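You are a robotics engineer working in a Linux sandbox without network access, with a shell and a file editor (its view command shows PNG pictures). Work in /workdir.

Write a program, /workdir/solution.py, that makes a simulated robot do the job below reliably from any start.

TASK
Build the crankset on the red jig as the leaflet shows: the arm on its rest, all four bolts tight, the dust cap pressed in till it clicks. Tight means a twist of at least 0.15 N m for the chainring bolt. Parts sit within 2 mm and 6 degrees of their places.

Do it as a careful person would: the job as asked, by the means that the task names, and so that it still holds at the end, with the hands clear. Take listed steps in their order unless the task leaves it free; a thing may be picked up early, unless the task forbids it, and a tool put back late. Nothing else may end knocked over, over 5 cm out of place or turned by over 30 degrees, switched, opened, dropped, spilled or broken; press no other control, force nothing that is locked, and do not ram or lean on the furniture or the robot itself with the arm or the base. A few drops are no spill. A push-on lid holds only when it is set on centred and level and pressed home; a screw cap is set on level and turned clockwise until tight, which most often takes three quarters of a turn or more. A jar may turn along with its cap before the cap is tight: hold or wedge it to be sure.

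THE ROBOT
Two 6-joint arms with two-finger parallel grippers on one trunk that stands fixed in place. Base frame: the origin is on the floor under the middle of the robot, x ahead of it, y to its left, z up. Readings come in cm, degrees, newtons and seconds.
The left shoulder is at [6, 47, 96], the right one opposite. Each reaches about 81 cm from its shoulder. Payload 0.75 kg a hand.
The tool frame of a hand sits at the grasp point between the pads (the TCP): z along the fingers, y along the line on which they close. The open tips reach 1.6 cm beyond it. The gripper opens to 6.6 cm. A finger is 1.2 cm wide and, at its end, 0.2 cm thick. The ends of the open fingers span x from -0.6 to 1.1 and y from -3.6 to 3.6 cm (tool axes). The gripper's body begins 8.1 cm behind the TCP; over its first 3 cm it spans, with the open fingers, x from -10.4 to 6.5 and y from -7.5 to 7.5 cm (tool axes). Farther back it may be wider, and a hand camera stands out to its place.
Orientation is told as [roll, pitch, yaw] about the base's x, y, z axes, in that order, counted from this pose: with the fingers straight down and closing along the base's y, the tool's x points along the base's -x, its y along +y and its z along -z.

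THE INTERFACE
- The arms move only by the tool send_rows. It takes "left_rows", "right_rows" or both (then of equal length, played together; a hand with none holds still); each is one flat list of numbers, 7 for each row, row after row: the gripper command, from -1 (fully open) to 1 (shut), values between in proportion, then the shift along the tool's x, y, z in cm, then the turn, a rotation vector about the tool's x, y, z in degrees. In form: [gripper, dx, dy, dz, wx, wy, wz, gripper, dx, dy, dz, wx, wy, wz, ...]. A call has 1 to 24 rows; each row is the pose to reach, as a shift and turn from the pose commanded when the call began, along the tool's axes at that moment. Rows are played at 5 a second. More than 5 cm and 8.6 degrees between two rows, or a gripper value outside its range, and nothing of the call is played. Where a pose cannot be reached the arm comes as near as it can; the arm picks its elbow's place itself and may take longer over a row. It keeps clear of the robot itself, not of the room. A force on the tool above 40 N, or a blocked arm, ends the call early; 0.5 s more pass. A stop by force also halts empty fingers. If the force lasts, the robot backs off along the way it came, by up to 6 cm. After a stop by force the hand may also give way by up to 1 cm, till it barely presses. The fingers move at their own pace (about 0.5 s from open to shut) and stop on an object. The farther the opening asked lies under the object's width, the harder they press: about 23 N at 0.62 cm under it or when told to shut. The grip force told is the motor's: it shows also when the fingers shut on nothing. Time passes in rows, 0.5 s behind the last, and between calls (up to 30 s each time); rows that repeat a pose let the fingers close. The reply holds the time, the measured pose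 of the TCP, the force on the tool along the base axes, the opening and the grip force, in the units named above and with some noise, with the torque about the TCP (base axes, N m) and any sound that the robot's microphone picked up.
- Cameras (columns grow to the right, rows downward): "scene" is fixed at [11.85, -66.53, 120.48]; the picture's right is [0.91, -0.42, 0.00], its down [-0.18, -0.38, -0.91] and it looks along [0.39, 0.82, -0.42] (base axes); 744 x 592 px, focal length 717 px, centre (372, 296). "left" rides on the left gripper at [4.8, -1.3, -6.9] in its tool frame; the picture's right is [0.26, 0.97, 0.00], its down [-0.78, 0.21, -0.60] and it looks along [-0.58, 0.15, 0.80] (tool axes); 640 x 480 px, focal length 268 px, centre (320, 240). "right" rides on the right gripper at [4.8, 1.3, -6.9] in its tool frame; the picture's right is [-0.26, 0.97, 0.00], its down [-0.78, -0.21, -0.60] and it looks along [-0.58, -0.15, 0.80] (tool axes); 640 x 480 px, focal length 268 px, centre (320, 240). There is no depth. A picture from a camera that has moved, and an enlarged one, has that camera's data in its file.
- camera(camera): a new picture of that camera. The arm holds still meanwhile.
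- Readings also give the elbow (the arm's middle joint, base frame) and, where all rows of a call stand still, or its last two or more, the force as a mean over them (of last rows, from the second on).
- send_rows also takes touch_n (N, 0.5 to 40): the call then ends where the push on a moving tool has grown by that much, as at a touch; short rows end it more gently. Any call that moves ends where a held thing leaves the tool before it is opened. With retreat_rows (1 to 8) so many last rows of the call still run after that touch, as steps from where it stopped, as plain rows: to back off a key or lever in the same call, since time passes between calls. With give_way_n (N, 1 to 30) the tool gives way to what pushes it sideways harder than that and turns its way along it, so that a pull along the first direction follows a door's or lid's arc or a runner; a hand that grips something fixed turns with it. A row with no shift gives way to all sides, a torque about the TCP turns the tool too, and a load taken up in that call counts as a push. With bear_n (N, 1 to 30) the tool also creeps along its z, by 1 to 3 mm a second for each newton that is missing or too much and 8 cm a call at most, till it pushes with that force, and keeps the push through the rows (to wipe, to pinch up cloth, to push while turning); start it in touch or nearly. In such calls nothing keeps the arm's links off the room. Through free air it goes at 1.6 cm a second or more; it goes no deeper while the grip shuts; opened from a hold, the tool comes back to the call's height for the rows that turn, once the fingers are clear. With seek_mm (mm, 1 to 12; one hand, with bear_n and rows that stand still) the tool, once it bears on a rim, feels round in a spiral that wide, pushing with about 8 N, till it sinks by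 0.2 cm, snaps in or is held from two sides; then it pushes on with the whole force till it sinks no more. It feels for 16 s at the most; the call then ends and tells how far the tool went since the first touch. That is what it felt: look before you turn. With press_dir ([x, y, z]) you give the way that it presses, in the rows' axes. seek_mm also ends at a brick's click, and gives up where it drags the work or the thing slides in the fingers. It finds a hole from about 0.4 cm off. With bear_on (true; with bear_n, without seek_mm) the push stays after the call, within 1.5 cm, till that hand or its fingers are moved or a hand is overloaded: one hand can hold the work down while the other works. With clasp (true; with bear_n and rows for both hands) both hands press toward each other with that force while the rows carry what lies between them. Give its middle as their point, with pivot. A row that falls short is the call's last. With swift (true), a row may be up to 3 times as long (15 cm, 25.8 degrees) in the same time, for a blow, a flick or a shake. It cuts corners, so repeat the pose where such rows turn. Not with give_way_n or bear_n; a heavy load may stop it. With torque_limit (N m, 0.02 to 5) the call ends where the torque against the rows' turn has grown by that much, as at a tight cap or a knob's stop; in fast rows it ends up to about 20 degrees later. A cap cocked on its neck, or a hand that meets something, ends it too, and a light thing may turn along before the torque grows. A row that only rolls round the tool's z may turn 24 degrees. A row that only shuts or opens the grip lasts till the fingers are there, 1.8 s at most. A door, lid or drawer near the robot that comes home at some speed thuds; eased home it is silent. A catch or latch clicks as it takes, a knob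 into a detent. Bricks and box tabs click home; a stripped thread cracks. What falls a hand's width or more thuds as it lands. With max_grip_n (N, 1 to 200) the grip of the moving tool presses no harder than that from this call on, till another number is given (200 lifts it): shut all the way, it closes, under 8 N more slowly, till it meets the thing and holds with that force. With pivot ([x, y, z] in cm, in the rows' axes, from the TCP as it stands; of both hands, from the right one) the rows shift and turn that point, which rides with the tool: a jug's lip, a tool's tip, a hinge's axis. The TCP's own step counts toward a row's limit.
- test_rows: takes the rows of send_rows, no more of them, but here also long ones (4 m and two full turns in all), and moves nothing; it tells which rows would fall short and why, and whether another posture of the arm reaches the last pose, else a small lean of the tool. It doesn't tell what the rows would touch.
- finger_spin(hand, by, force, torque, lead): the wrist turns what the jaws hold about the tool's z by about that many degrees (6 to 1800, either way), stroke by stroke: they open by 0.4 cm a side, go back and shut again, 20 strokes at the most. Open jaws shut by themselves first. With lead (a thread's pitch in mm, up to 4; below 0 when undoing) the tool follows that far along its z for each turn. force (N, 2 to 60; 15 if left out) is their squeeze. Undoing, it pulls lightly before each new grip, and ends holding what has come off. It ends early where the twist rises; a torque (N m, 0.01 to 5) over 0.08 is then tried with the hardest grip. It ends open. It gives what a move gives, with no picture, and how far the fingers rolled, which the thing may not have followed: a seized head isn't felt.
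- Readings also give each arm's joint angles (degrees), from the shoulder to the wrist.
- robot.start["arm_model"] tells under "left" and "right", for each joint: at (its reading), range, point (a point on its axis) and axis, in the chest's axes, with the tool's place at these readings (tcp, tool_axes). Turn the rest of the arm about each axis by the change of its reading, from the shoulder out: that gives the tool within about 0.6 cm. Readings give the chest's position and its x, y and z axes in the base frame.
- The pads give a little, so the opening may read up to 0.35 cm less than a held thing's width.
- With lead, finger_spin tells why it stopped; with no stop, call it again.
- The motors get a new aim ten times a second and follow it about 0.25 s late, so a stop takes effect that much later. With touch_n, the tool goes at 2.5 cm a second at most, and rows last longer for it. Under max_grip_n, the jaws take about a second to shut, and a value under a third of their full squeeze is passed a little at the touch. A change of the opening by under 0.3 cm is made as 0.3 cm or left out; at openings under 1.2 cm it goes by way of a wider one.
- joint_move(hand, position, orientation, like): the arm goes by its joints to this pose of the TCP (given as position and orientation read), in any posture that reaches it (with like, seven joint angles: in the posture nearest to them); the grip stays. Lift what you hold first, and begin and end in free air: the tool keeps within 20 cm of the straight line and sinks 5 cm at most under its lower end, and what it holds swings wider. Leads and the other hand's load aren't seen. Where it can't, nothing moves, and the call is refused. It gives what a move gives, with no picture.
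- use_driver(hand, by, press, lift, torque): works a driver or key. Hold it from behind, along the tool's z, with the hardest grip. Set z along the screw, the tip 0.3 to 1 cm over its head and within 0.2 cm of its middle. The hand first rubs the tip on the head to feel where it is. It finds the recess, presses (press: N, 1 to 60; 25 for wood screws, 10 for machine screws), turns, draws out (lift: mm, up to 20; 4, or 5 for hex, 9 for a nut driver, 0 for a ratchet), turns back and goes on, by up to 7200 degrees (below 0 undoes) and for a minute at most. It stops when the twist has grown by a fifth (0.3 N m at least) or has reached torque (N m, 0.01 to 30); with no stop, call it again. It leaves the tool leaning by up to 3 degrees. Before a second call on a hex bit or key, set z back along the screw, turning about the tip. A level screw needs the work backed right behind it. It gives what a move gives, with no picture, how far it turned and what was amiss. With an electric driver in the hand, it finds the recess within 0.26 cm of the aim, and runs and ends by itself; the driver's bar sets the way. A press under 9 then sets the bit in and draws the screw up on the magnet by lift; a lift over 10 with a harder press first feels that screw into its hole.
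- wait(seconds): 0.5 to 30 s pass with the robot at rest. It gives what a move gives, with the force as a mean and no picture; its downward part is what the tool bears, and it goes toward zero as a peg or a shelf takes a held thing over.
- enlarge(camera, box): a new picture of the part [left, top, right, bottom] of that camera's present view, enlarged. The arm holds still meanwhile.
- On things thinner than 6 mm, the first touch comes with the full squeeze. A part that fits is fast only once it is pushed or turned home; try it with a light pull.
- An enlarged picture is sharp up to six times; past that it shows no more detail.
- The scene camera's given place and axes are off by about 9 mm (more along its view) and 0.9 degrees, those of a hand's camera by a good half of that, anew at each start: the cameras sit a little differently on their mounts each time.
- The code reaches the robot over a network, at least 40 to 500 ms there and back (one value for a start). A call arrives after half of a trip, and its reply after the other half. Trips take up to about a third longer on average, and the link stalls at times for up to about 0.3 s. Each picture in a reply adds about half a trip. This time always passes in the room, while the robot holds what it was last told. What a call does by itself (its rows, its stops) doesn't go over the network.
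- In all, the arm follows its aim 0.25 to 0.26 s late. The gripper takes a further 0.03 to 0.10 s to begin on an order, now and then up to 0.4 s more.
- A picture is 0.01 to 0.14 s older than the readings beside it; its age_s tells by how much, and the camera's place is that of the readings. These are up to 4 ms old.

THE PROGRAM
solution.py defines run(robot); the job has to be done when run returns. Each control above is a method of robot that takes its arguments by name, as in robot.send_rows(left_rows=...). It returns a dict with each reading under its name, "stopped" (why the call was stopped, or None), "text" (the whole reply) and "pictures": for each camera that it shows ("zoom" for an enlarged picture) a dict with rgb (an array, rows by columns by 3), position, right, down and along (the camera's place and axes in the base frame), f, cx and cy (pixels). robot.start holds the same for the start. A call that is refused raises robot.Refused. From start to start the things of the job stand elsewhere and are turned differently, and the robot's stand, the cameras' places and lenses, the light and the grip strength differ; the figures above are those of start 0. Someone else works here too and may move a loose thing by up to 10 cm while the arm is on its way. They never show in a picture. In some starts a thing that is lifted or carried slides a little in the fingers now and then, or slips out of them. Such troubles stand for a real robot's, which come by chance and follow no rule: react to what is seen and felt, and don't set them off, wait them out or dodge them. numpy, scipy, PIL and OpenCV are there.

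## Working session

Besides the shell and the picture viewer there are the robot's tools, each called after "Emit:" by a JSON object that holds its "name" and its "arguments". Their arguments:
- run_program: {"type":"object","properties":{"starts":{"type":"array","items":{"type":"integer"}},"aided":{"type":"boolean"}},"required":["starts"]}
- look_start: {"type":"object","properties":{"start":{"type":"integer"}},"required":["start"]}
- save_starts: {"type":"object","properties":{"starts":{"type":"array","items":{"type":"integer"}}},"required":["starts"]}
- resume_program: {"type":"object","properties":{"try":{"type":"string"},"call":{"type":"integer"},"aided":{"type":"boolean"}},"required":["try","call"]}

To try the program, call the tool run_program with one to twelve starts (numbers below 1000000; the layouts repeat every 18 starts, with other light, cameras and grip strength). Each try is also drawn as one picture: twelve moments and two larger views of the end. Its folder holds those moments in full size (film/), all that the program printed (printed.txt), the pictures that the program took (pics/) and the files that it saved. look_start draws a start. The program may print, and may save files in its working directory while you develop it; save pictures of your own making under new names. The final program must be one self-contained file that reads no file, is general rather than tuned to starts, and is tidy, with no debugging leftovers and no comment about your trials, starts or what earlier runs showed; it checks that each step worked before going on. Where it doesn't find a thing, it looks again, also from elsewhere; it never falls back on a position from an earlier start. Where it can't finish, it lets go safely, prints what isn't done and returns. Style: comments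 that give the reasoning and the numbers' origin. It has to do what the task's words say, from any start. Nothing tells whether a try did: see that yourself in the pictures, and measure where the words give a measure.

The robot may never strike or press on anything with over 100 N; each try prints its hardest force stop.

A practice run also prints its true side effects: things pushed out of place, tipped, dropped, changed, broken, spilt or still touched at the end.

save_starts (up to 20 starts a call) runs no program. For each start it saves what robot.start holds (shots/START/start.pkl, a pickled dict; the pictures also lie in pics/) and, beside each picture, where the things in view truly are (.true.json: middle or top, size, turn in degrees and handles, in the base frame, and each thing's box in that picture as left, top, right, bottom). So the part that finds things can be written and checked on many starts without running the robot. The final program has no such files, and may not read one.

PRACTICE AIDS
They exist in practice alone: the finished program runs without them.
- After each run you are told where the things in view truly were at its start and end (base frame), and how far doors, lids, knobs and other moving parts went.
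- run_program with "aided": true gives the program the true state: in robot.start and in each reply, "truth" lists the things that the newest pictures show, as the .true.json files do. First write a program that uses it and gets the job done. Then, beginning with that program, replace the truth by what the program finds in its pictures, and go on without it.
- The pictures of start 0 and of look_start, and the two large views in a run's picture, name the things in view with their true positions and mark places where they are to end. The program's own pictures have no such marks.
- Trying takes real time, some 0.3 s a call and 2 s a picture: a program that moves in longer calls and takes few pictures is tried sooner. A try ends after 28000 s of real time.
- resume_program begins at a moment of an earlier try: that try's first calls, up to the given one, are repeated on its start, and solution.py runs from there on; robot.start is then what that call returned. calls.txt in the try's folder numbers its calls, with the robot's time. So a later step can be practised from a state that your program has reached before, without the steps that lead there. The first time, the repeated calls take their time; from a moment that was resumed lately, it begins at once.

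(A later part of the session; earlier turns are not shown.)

View /tmp/a.png

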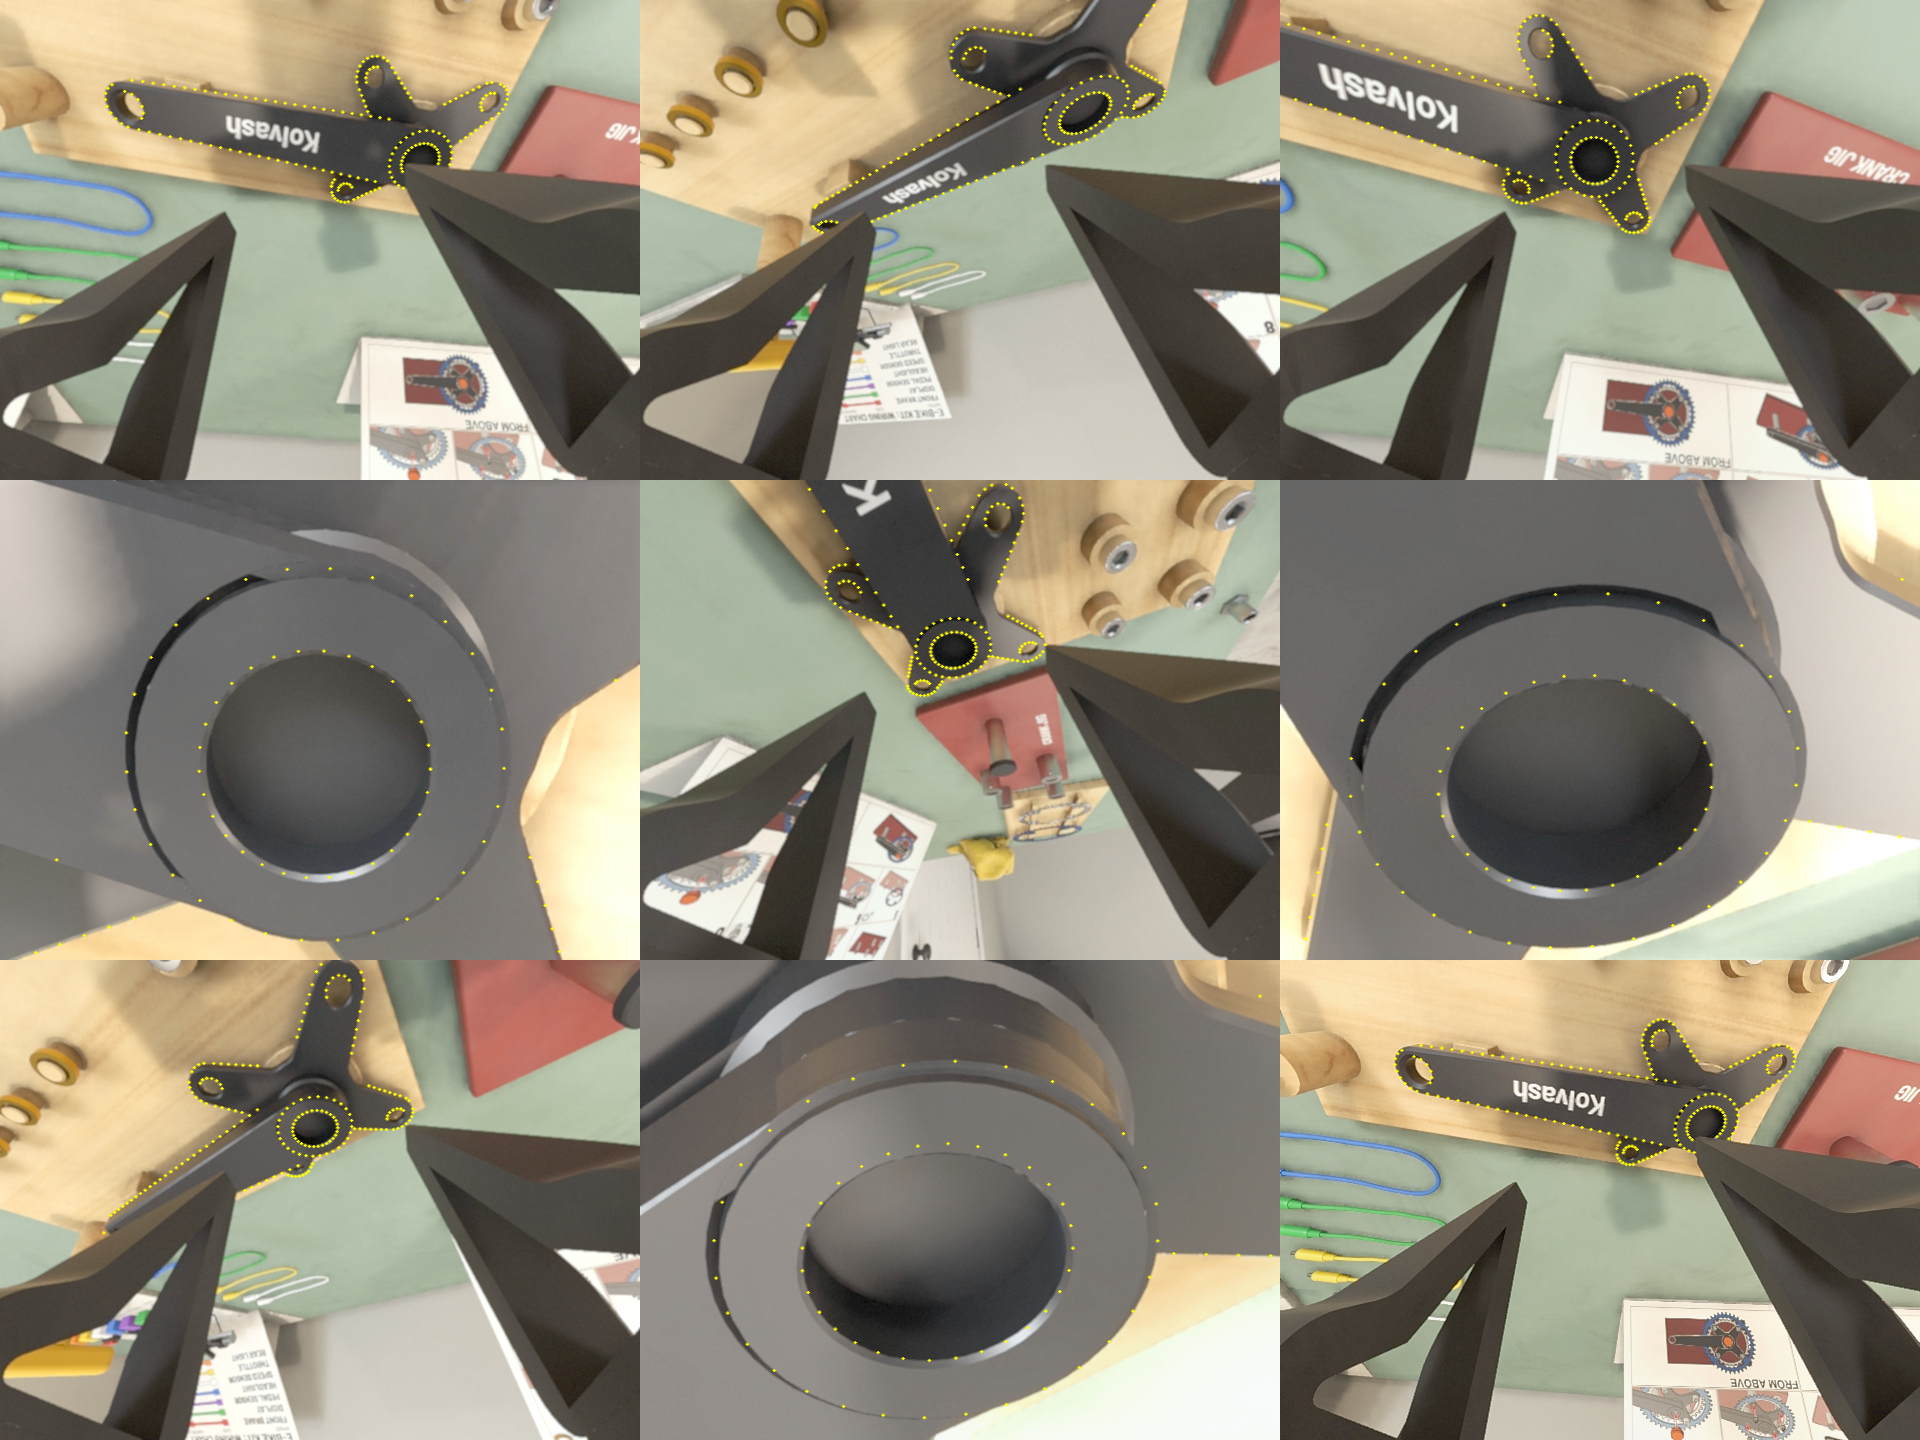

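```bash
cd /workdir; ls . src dev runs; wc -l src/*.py dev/*.py
```

```text
.:
__pycache__
dev
pics
runs
shots
solution.py
src
start0

dev:
base.py
cal4.pkl
cal4.py
e1.py
e2.py
e3.py
e4.py
e5.py
e6.py
e7.py
e8.py
fitfing.py
fitjig.py
jigposes.pkl
kin.py
kin2.py
log.py
mk.sh
mounts.pkl
off.py
sheet.py
vis.py

runs:
002_start0
003_start0
004_start0
004_start13
004_start5
004_start7
006_start0
006_start7
006_start8
007_start1
007_start10
007_start7
008_start10
009_start10
010_start1
010_start10
010_start7
011_start12
011_start6

src:
a_geom.py
b_kin.py
c_vision.py
d_shapes.py
e_calib.py
f_arm.py
g_survey.py
   88 src/a_geom.py
   80 src/b_kin.py
  286 src/c_vision.py
   94 src/d_shapes.py
  144 src/e_calib.py
  227 src/f_arm.py
   23 src/g_survey.py
   52 dev/base.py
   15 dev/cal4.py
   16 dev/e1.py
   34 dev/e2.py
   26 dev/e3.py
   34 dev/e4.py
   15 dev/e5.py
   22 dev/e6.py
   37 dev/e7.py
   34 dev/e8.py
   65 dev/fitfing.py
   57 dev/fitjig.py
   19 dev/kin.py
   35 dev/kin2.py
   32 dev/log.py
  104 dev/off.py
   11 dev/sheet.py
   88 dev/vis.py
 1638 total
```

```bash
cd /workdir; cat src/a_geom.py src/b_kin.py
```

```text
import cv2
import numpy as np
from scipy.optimize import least_squares
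from scipy.spatial.transform import Rotation

cv2.setNumThreads(1)

# ---------------------------------------------------------------------------------------------
# Geometry.  Lengths are in cm, angles in degrees, poses are 4 x 4 matrices.
# ---------------------------------------------------------------------------------------------

inv = np.linalg.inv
norm = np.linalg.norm
UP = np.array([0.0, 0.0, 1.0])
FINGERS_DOWN = np.diag([-1.0, 1.0, -1.0, 1.0])  # the tool at roll = pitch = yaw = 0


def shift(x=0.0, y=0.0, z=0.0):
    m = np.eye(4)
    m[:3, 3] = x, y, z
    return m


def turn(axis, angle):
    """Rotation about the x (0), y (1) or z (2) axis."""
    c, s = np.cos(np.radians(angle)), np.sin(np.radians(angle))
    i, j = (axis + 1) % 3, (axis + 2) % 3
    m = np.eye(4)
    m[i, i], m[i, j], m[j, i], m[j, j] = c, -s, s, c
    return m


def flat(x, y, z, yaw=0.0):
    """Pose of a thing that lies level."""
    return shift(x, y, z) @ turn(2, yaw)


def from_steps(v):
    """Pose(s) from [shift, rotation vector]."""
    v = np.asarray(v, float)
    m = np.tile(np.eye(4), v.shape[:-1] + (1, 1))
    m[..., :3, :3] = Rotation.from_rotvec(v[..., 3:], degrees=True).as_matrix()
    m[..., :3, 3] = v[..., :3]
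    return m


def to_steps(m):
    return np.r_[m[:3, 3], Rotation.from_matrix(m[:3, :3]).as_rotvec(degrees=True)]


def apply(m, points):
    return np.asarray(points, float) @ m[:3, :3].T + m[:3, 3]


def place_of(m):
    return m[:3, 3].copy()


def yaw_of(m):
    return np.degrees(np.arctan2(m[1, 0], m[0, 0]))


def tilt_of(m):
    return np.degrees(np.arccos(np.clip(m[2, 2], -1, 1)))


def wrap(angle, period=360.0):
    return (angle + period / 2) % period - period / 2


def polar(radius, angle, z=0.0):
    a = np.radians(angle)
    return np.stack(np.broadcast_arrays(radius * np.cos(a), radius * np.sin(a), z), -1)


def frame(x_axis, y_axis, z_axis, origin):
    """The nearest proper pose to three rounded axes."""
    u, _, v = np.linalg.svd(np.array([x_axis, y_axis, z_axis], float).T)
    m = shift(*origin)
    m[:3, :3] = u @ v
    return m


def tool_axes(heading, lean):
    """Fingers down, but leaning about their closing line so that they point toward `heading`."""
    return turn(2, heading) @ turn(1, -lean) @ FINGERS_DOWN


# ---------------------------------------------------------------------------------------------
# Kinematics.  Link lengths are those of robot.start["arm_model"].
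# ---------------------------------------------------------------------------------------------

LINKS = ((2, (0, 0, 0)), (1, (6, 0, 30)), (1, (20, 0, 0)),
         (0, (10, 0, 0)), (1, (10.5, 0, 0)), (0, (9.47, 0, 0)))
UPPER_ARM, FOREARM, HAND = np.hypot(6, 30), 30.0, 19.97
KINK = np.degrees(np.arctan2(6, 30))
FLANGE_TO_TOOL = turn(1, 90)


def forward(shoulder, q):
    """Tool pose for waist, shoulder, elbow, forearm roll, wrist pitch and wrist roll."""
    m = shift(*shoulder)
    for (axis, link), angle in zip(LINKS, q - np.array([0, 0, 90, 0, 0, 0])):
        m = m @ turn(axis, angle) @ shift(*link)
    return m @ FLANGE_TO_TOOL


def wrist_of(tool):
    return tool[:3, 3] - HAND * tool[:3, 2]


def backward(shoulder, tool):
    """The joint angles for a tool pose, elbow up."""
    w = wrist_of(tool) - shoulder
    waist = np.degrees(np.arctan2(w[1], w[0]))
    bend = np.arccos(np.clip((w @ w - UPPER_ARM ** 2 - FOREARM ** 2)
                             / (2 * UPPER_ARM * FOREARM), -1, 1))
    lift = np.degrees(np.arctan2(np.hypot(w[0], w[1]), w[2])
                      - np.arctan2(FOREARM * np.sin(bend), UPPER_ARM + FOREARM * np.cos(bend)))
    lift, elbow = lift - KINK, np.degrees(bend) + KINK
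    r = ((turn(2, waist) @ turn(1, lift + elbow - 90)).T @ tool @ FLANGE_TO_TOOL.T)[:3, :3]
    wrist = np.arctan2(r[1, 0], -r[2, 0]), np.arccos(np.clip(r[0, 0], -1, 1)), \
        np.arctan2(r[0, 1], r[0, 2])
    return np.r_[waist, lift, elbow, np.degrees(wrist)]


class Model:
    """One arm's geometry: what its joint readings mean, and where its camera sits."""

    def __init__(self, side):
        self.side = side
        self.shoulder = np.array([6.0, 47.0 if side == "left" else -47.0, 96.0])
        self.mount = nominal_mount(side)
        self.gains = np.ones(3, np.float32)
        self.width = 6.6
        self.set_offsets(np.zeros(6))

    def set_offsets(self, offsets):
        """The joints' zeros turn the hand by degrees, yet its tips are read right within mm."""
        q = np.array([0, 10, 80, 0, 90, 0.0])
        self.offsets = offsets
        self.base = self.shoulder + (forward(self.shoulder, q)
                                     - forward(self.shoulder, q + offsets))[:3, 3]

    def true_pose(self, q):
        return forward(self.base, q + self.offsets)

    def joints_for(self, tool):
        return backward(self.base, tool) - self.offsets


def nominal_mount(side):
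    """Hand camera in the tool frame, as the pictures' data give it."""
    s = 1 if side == "right" else -1
    return frame((-0.256 * s, 0.967, 0), (-0.776, -0.205 * s, -0.597),
                 (-0.577, -0.153 * s, 0.802), (4.785, 1.265 * s, -6.93))


def read_pose(reply, side):
    m = shift(*reply[side + "_position"])
    m[:3, :3] = Rotation.from_euler("xyz", reply[side + "_orientation"], degrees=True).as_matrix()
    return m @ FINGERS_DOWN


def camera_pose(picture):
    return frame(picture["right"], picture["down"], picture["along"], picture["position"])
```

```bash
cd /workdir; cat src/c_vision.py src/d_shapes.py
```

```text
# ---------------------------------------------------------------------------------------------
# Seeing.  The metal parts mirror their surroundings, so they are found by their edges: a shape
# is a list of edge points with their directions, which is matched and then fitted to a picture.
# ---------------------------------------------------------------------------------------------


def arc(centre, radius, count, start=0.0, end=360.0):
    a = start + (np.arange(count) + 0.5) * (end - start) / count
    return np.c_[np.asarray(centre) + polar(radius, a), polar(np.sign(end - start), a + 90)]


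def segment(a, b, count, margin=0.1):
    a, b = np.asarray(a, float), np.asarray(b, float)
    t = np.linspace(margin, 1 - margin, count)[:, None] if count > 1 else np.array([[0.5]])
    return np.c_[a + t * (b - a), np.tile((b - a) / norm(b - a), (count, 1))]


def moved(m, edges):
    return np.c_[apply(m, edges[:, :3]), edges[:, 3:] @ m[:3, :3].T]


def prism(corners, bottom, top, eye, count, margin=0.1):
    """Top edges of an upright prism (corners counter-clockwise), and the foot where it shows."""
    edges = []
    for a, b in zip(corners, np.roll(corners, -1, 0)):
        edges.append(segment((*a[:2], top), (*b[:2], top), count, margin))
        if (eye[0] - a[0]) * (b[1] - a[1]) - (eye[1] - a[1]) * (b[0] - a[0]) > 0:
            edges.append(segment((*a[:2], bottom), (*b[:2], bottom), count, margin))
    return np.vstack(edges)


def plate(outline, bottom, top, eye):
    """Silhouette of a flat plate (material left of its outline): the foot where a wall shows."""
    wall = ((eye - outline[:, :3]) * np.cross(outline[:, 3:], UP)).sum(1) > 0
    edges = outline.copy()
    edges[:, 2] = np.where(wall, bottom, top)
    return edges


def drum(x, y, radius, bottom, top, eye, count, foot=True, sides=3):
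    """Top rim of an upright cylinder, its two side lines and the near arc of its foot."""
    edges = [arc((x, y, top), radius, count)]
    far = np.hypot(eye[0] - x, eye[1] - y)
    if far > 1.3 * radius:
        toward = np.degrees(np.arctan2(eye[1] - y, eye[0] - x))
        half = np.degrees(np.arccos(radius / far))
        for a in (toward - half, toward + half) if sides else ():
            p = polar(radius, a) + (x, y, 0)
            edges.append(segment(p + bottom * UP, p + top * UP, sides, 0.15))
        if foot:
            edges.append(arc((x, y, bottom), radius, count // 3, toward - half, toward + half))
    return np.vstack(edges)


def unhidden(edges, eye, drums):
    """Leave out the points that lie behind upright cylinders (x, y, radius, bottom, top)."""
    p, keep = edges[:, :3], np.ones(len(edges), bool)
    d = eye - p
    a = (d[:, :2] ** 2).sum(1) + 1e-9
    dz = np.where(np.abs(d[:, 2]) < 1e-9, 1e-9, d[:, 2])
    for x, y, radius, bottom, top in drums:
        o = p[:, :2] - (x, y)
        b = (o * d[:, :2]).sum(1)
        room = b * b - a * ((o * o).sum(1) - (radius - 0.01) ** 2)
        root = np.sqrt(np.maximum(room, 0))
        t0, t1 = (bottom + 0.01 - p[:, 2]) / dz, (top - 0.01 - p[:, 2]) / dz
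        enter = np.maximum.reduce([(-b - root) / a, np.minimum(t0, t1), 0 * a])
        keep &= (room <= 0) | (enter >= np.minimum((-b + root) / a, np.maximum(t0, t1)))
    return edges[keep]


def behind(points, eye, body, margin=0.0):
    """Which points a convex body hides.  A body: outward normals, and a point on each face."""
    normals, anchors = (np.array(part, float) for part in body)
    room = (normals * anchors).sum(1) + margin - points @ normals.T
    rate = (eye - points) @ normals.T
    t = room / np.where(np.abs(rate) < 1e-9, 1e-9, rate)
    return np.where(rate < 0, t, 0).max(-1).clip(0) < np.where(rate >= 0, t, 1).min(-1)


def finger_bodies(width):
    return [([(0, 0, 1), (0, -s, -0.097), (0, s, 0.45), (1, 0, 0.215), (-1, 0, 0.352)],
             [(0, 0, 1.6), (0, s * width / 2, 1.6), (0, s * (width / 2 + 0.25), 1.6),
              (0.8, 0, 1.6), (-0.15, 0, 1.6)]) for s in (1, -1)]


def sample(image, at, border=cv2.BORDER_REPLICATE):
    at = at.astype(np.float32)
    if at.ndim == 2:
        return sample(image, at[:, None], border)[:, 0] if len(at) else image[:0, 0]
    return np.concatenate([cv2.remap(image, at[i:i + 30000, :, 0], at[i:i + 30000, :, 1],
                                     cv2.INTER_LINEAR, borderMode=border)
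                           for i in range(0, len(at), 30000)])


class View:
    """A hand camera's picture, with the arm's joint angles when it was taken."""

    def __init__(self, arm, picture):
        self.arm, self.width = arm, arm.width
        self.rgb = np.asarray(picture["rgb"])
        self.f = picture["f"]
        self.centre = np.array([picture["cx"], picture["cy"]]) - 0.5
        self.size = np.array(self.rgb.shape[1::-1])
        self.q = backward(arm.shoulder, camera_pose(picture) @ inv(nominal_mount(arm.side)))
        # The square root evens out edges in light and in shade.
        self.image = cv2.GaussianBlur(np.sqrt(self.rgb.astype(np.float32) / 255), (0, 0), 0.8)
        self.flows = {}

    @property
    def tool(self):
        return self.arm.true_pose(self.q)

    @property
    def camera(self):
        return self.tool @ self.arm.mount

    def project(self, in_camera):
        return self.centre + self.f * in_camera[..., :2] / np.maximum(in_camera[..., 2:], 0.3)

    def pixels(self, points):
        p = np.asarray(points, float)
        return self.project(apply(inv(self.camera), p.reshape(-1, 3))).reshape(p.shape[:-1] + (2,))

    def on_level(self, pixels, z):
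        """Where the rays through these pixels meet the level z."""
        c, p = self.camera, (np.asarray(pixels, float) - self.centre) / self.f
        rays = np.concatenate([p, np.ones(p.shape[:-1] + (1,))], -1) @ c[:3, :3].T
        return c[:3, 3] + rays * ((z - c[2, 3]) / np.minimum(rays[..., 2:], -1e-3))

    def shows(self, points, margin=0.04):
        """Which of these points lie in the picture and not behind a finger."""
        u = self.pixels(points)
        seen = np.all((u > 3) & (u < self.size - 4), -1)
        for body in finger_bodies(self.width):
            seen &= ~behind(apply(inv(self.tool), points), self.arm.mount[:3, 3], body, margin)
        return seen

    def trace(self, m, edges):
        """Pixels and picture normals of edge points whose frame is m in the camera's."""
        u = self.project(apply(m, edges[:, :3]))
        d = self.project(apply(m, edges[:, :3] + 0.01 * edges[:, 3:])) - u
        d /= norm(d, axis=1)[:, None] + 1e-12
        return u, np.c_[d[:, 1], -d[:, 0]]

    def edges_of(self, shape, pose):
        edges = shape(apply(inv(pose), self.camera[:3, 3]))
        return edges[self.shows(apply(pose, edges[:, :3]))]

    def scale(self, point):
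        """Pixels to the cm at that point."""
        return self.f / max(apply(inv(self.camera), point)[2], 1.0)

    def flow(self, blur):
        """Edge direction at each pixel (as a doubled angle), the same for weak and strong edges."""
        if blur not in self.flows:
            if 0 not in self.flows:
                gx, gy = (cv2.Sobel(self.image, -1, *k, scale=1 / 8) for k in ((1, 0), (0, 1)))
                xx, xy, yy = (gx * gx).sum(2), (gx * gy).sum(2), (gy * gy).sum(2)
                grain = 6 * np.median((xx + yy)[::4, ::4]) + 4e-5
                self.flows[0] = np.dstack([xx - yy, 2 * xy]) / (xx + yy + grain)[..., None]
            if blur:
                self.flows[blur] = cv2.GaussianBlur(self.flows[0], (0, 0), blur)
        return self.flows[blur]

    def nearest_edges(self, u, n, reach, image=None):
        """The strongest step within `reach` pixels along each normal; near ones count more."""
        s = np.arange(-np.ceil(reach) - 1.5, np.ceil(reach) + 1.51, 0.5)
        v = sample(self.image if image is None else image, u[:, None] + n[:, None] * s[:, None])
        g = (v[:, 4:] - v[:, :-4]) / 2
        g = norm(g, axis=2) if g.ndim == 3 else np.maximum(g, 0)
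        s, rows = s[2:-2], np.arange(len(u))
        peaks = (g[:, 1:-1] >= g[:, :-2]) & (g[:, 1:-1] >= g[:, 2:])
        k = np.argmax(peaks * np.sqrt(g[:, 1:-1]) * np.exp(-0.5 * (s[1:-1] / reach) ** 2), 1) + 1
        a, b, c = g[rows, k - 1], g[rows, k], g[rows, k + 1]
        off = s[k] + 0.5 * np.clip(0.5 * (a - c) / np.minimum(a - 2 * b + c, -1e-9), -1, 1)
        found = u + n * off[:, None]
        along = (sample(self.flow(0), found) * doubled(n)).sum(1)
        return found, peaks[rows, k - 1] & (along > 0.35)


def doubled(n):
    return np.stack([n[..., 0] ** 2 - n[..., 1] ** 2, 2 * n[..., 0] * n[..., 1]], -1)


def likeness(view, edges, poses, blur):
    """For each of many poses, how well the picture's edges run along the shape's (-1 to 1)."""
    m = (inv(view.camera) @ poses).astype(np.float32)
    e = edges.astype(np.float32)
    p = e[:, :3] @ m[:, :3, :3].transpose(0, 2, 1) + m[:, None, :3, 3]
    t = e[:, 3:] @ m[:, :3, :3].transpose(0, 2, 1)
    d = t[..., :2] * p[..., 2:] - p[..., :2] * t[..., 2:]
    d /= np.sqrt(d[..., :1] ** 2 + d[..., 1:] ** 2) + 1e-9
    seen = sample(view.flow(blur), view.project(p), cv2.BORDER_CONSTANT)
    return -(seen * doubled(d)).sum((1, 2)) / max(len(edges), 1)


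def climb(score, spread, count=500, rounds=6):
    """Cross-entropy search: draw around the best guesses so far.  score(guesses, 0..1)."""
    rng, spread = np.random.default_rng(0), np.asarray(spread, float)
    guesses = rng.normal(size=(3 * count, len(spread))) * spread
    guesses[0] = 0
    for i in range(rounds):
        best = guesses[np.argsort(-score(guesses, i / rounds))[:30]]
        scatter = 0.4 * np.cov(best.T) + np.diag(spread ** 2) * 1e-4 + 1e-12 * np.eye(len(spread))
        noise = rng.normal(size=(count, len(spread))) @ np.linalg.cholesky(scatter).T
        guesses = np.vstack([best, best[rng.integers(30, size=count)] + noise])
    return guesses[np.argmax(score(guesses, 0.999))]


class Fit:
    """A shape's pose, the share of its edge points that were found, and those points."""

    def __init__(self, pose, share, seen, sights):
        self.pose, self.share, self.seen, self.sights = pose, share, seen, sights


def fit(views, shape, pose, spread, reaches=(4, 3, 2, 2), prior=None, image=None):
    """Draw a shape onto the nearest edges.  spread: how far it may leave `prior`, in its axes."""
    prior, weight = pose if prior is None else prior, 1 / np.asarray(spread, float) ** 2
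    for reach in reaches:
        sights, total = [], 0
        for view in views:
            edges = view.edges_of(shape, pose)
            total += len(edges)
            if len(edges):
                u, n = view.trace(inv(view.camera) @ pose, edges)
                found, ok = view.nearest_edges(u, n, reach, image)
                sights.append((view, edges[ok, :3], found[ok], n[ok]))
        near = 0
        for _ in range(4):
            h, g, near = np.diag(weight), weight * to_steps(inv(prior) @ pose), 0
            for view, points, found, n in sights:
                m = inv(view.camera) @ pose
                p = apply(m, points)
                miss = ((view.project(p) - found) * n).sum(1)
                pull = (view.f / p[:, 2:]
                        * np.c_[n, -(n * p[:, :2]).sum(1) / p[:, 2]]) @ m[:3, :3]
                j = np.c_[pull, np.radians(np.cross(points, pull))]
                # Neighbouring points err alike, so all of them count as some 30 free ones.
                sigma = max(0.5, reach / 4)
                w = min(1, 30 / max(len(miss), 1)) / (sigma ** 2 + miss ** 2)
                h, g = h + j.T @ (w[:, None] * j), g + j.T @ (w * miss)
                near += (np.abs(miss) < max(0.8, 0.012 * view.scale(pose[:3, 3]))).sum()
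            pose = pose @ from_steps(-np.linalg.solve(h, g))
    return Fit(pose, near / max(total, 1), total, sights)


def find(view, shape, guess, spread, prior_spread=None, count=500):
    """Search about a guess, then fit.  The shape is searched in all axes with a spread."""
    spread = np.asarray(spread, float)
    edges = view.edges_of(shape, guess)
    if len(edges) < 8:
        return Fit(guess, 0.0, len(edges), [])
    edges = edges[::max(1, len(edges) // 110)]
    coarse = 4 if view.scale(guess[:3, 3]) * spread[:2].max() > 12 else 2

    def score(steps, stage):
        blur = (coarse, 2, 1)[int(3 * stage)]
        return (likeness(view, edges, guess @ from_steps(steps), blur)
                - 0.002 * ((steps / spread) ** 2).sum(1))

    pose = guess @ from_steps(climb(score, spread, count))
    return fit([view], shape, pose, spread if prior_spread is None else prior_spread,
               (3, 2, 2), guess)


def scan(view, shape, guess, radius, yaws=(0,), keep=3):
    """The likeliest level poses within `radius` of a guess, best first."""
    step = 2.5 / view.scale(guess[:3, 3])
    line = np.arange(-radius, radius + step, step)
    grid = np.stack(np.meshgrid(line, line), -1).reshape(-1, 2)
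    moves = from_steps(np.c_[grid, np.zeros((len(grid), 4))])
    scores = []
    for yaw in yaws:
        pose = guess @ turn(2, yaw)
        edges = shape(apply(inv(pose), view.camera[:3, 3]))
        scores.append(likeness(view, edges[::max(1, len(edges) // 60)], moves @ pose, 2))
    scores, poses = np.array(scores), []
    for _ in range(keep):
        k, i = np.unravel_index(np.argmax(scores), scores.shape)
        poses.append(moves[i] @ guess @ turn(2, yaws[k]))
        scores[:, norm(grid - grid[i], axis=1) < max(0.3, 3 * step)] = -1
    return poses


# ---------------------------------------------------------------------------------------------
# The things of the job, with their measured sizes.  A shape gives the edges seen from `eye`.
# ---------------------------------------------------------------------------------------------

TABLE = 74.0
HOLE_ANGLES = (45.0, 135.0, 225.0, 315.0)
HOLES = polar(5.2, np.array(HOLE_ANGLES))  # a 104 mm bolt circle

# Jig: origin on the table amid the four posts, x toward the rest.
PLATE = np.array([(-6.18, -6.18), (18.98, -6.18), (18.98, 6.18), (-6.18, 6.18)])
PLATE_TOP, POST_TOP, POST_RADIUS = 1.16, 4.2, 1.205
POCKET_FLATS = 1.44
REST_X, REST_TOP = 14.5, 6.3
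JIG_DRUMS = ([(x, y, POST_RADIUS, PLATE_TOP, POST_TOP) for x, y, _ in HOLES]
             + [(REST_X, 0, POST_RADIUS, PLATE_TOP, REST_TOP)])

# Crank board: origin on the table under its middle, x along the crank's arm, y away from us.
BOARD = np.array([(-16.0, -10.0), (16.0, -10.0), (16.0, 10.0), (-16.0, 10.0)])
BOARD_TOP = 1.7


def hexagon(flats, first_corner=0.0):
    return polar(flats / np.sqrt(3), first_corner + 60 * np.arange(6))


def finger_edges(width):
    """The three sharp outlines of each finger: its end, its back and its outer front."""
    edges = []
    for s in (1, -1):
        def point(x, out, z):
            return x, s * (width / 2 + out), z
        for a, b, count in ((point(0.78, 0, 1.6), point(-0.15, 0, 1.6), 8),
                            (point(-0.15, 0, 1.6), point(-2.3, 0.594, -4.5), 20),
                            (point(1.68, 1.97, -2.5), point(0.816, 0.244, 1.6), 20)):
            edges.append(segment(*((b, a) if s > 0 else (a, b)), count, 0.8 / count))
    return np.vstack(edges)


def jig_shape(eye):
    edges = [prism(PLATE, 0.2, PLATE_TOP, eye, 22, 0.04), arc((REST_X, 0, REST_TOP), POST_RADIUS, 20)]
    for hole in HOLES:
        edges.append(arc(hole + POST_TOP * UP, POST_RADIUS, 30))
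    return unhidden(np.vstack(edges), eye, JIG_DRUMS)


def board_shape(eye):
    return prism(BOARD, 0.25, BOARD_TOP, eye, 36, 0.03)


NUT_FLATS, FLANGE, NUT_HEIGHT, BARREL = 1.4, 0.3, 1.68, 0.492
SPACER_RADIUS, SPACER_BORE, SPACER_HEIGHT = 0.78, 0.515, 0.4
BOLT_LENGTH, HEAD_RADIUS = 1.9, 0.622
RING_THICKNESS = 0.3


def nut_shape(eye):
    edges = [prism(hexagon(NUT_FLATS), 0, FLANGE, eye, 6, 0.15),
             drum(0, 0, BARREL, FLANGE, NUT_HEIGHT - 0.15, eye, 30, sides=7)[30:],
             arc((0, 0, NUT_HEIGHT), 0.437, 28), arc((0, 0, NUT_HEIGHT), 0.372, 24)]
    return unhidden(np.vstack(edges), eye, [(0, 0, BARREL - 0.01, FLANGE, NUT_HEIGHT - 0.12)])


def spacer_shape(eye):
    return np.vstack([drum(0, 0, SPACER_RADIUS, 0, SPACER_HEIGHT, eye, 42, sides=0),
                      arc((0, 0, SPACER_HEIGHT), SPACER_BORE, 24)])


def post_shape(eye):
    return np.vstack([arc((0, 0, 0), POST_RADIUS, 48),
                      prism(hexagon(POCKET_FLATS, 30), 0, 0, np.zeros(3), 6, 0.15)])


class Ring:
    """A chainring: origin in the middle of its underside, holes at 45 degrees to the axes."""

    def __init__(self, name, teeth, inner, pitch, tip):
        self.name, self.inner, self.tip = name, inner, tip
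        outline = []
        for hole, a in zip(HOLES, HOLE_ANGLES):
            outline += [arc(hole, 0.545, 14, 360, 0), arc(hole, 0.93, 10, a + 105, a + 255),
                        arc((0, 0, 0), inner, 14, a + 76, a + 14)]
        for a in np.arange(teeth) * 360 / teeth:
            outline += [arc(polar(pitch, a), 0.408, 3, a + 255, a + 105),
                        arc((0, 0, 0), tip, 1, a, a + 360 / teeth)]
        self.outline = np.vstack(outline)

    def shape(self, eye):
        return plate(self.outline, 0, RING_THICKNESS, eye)


SMALL_RING = Ring("small chainring", 32, 5.5, 6.45, 6.74)
LARGE_RING = Ring("large chainring", 40, 6.8, 8.06, 8.35)
```

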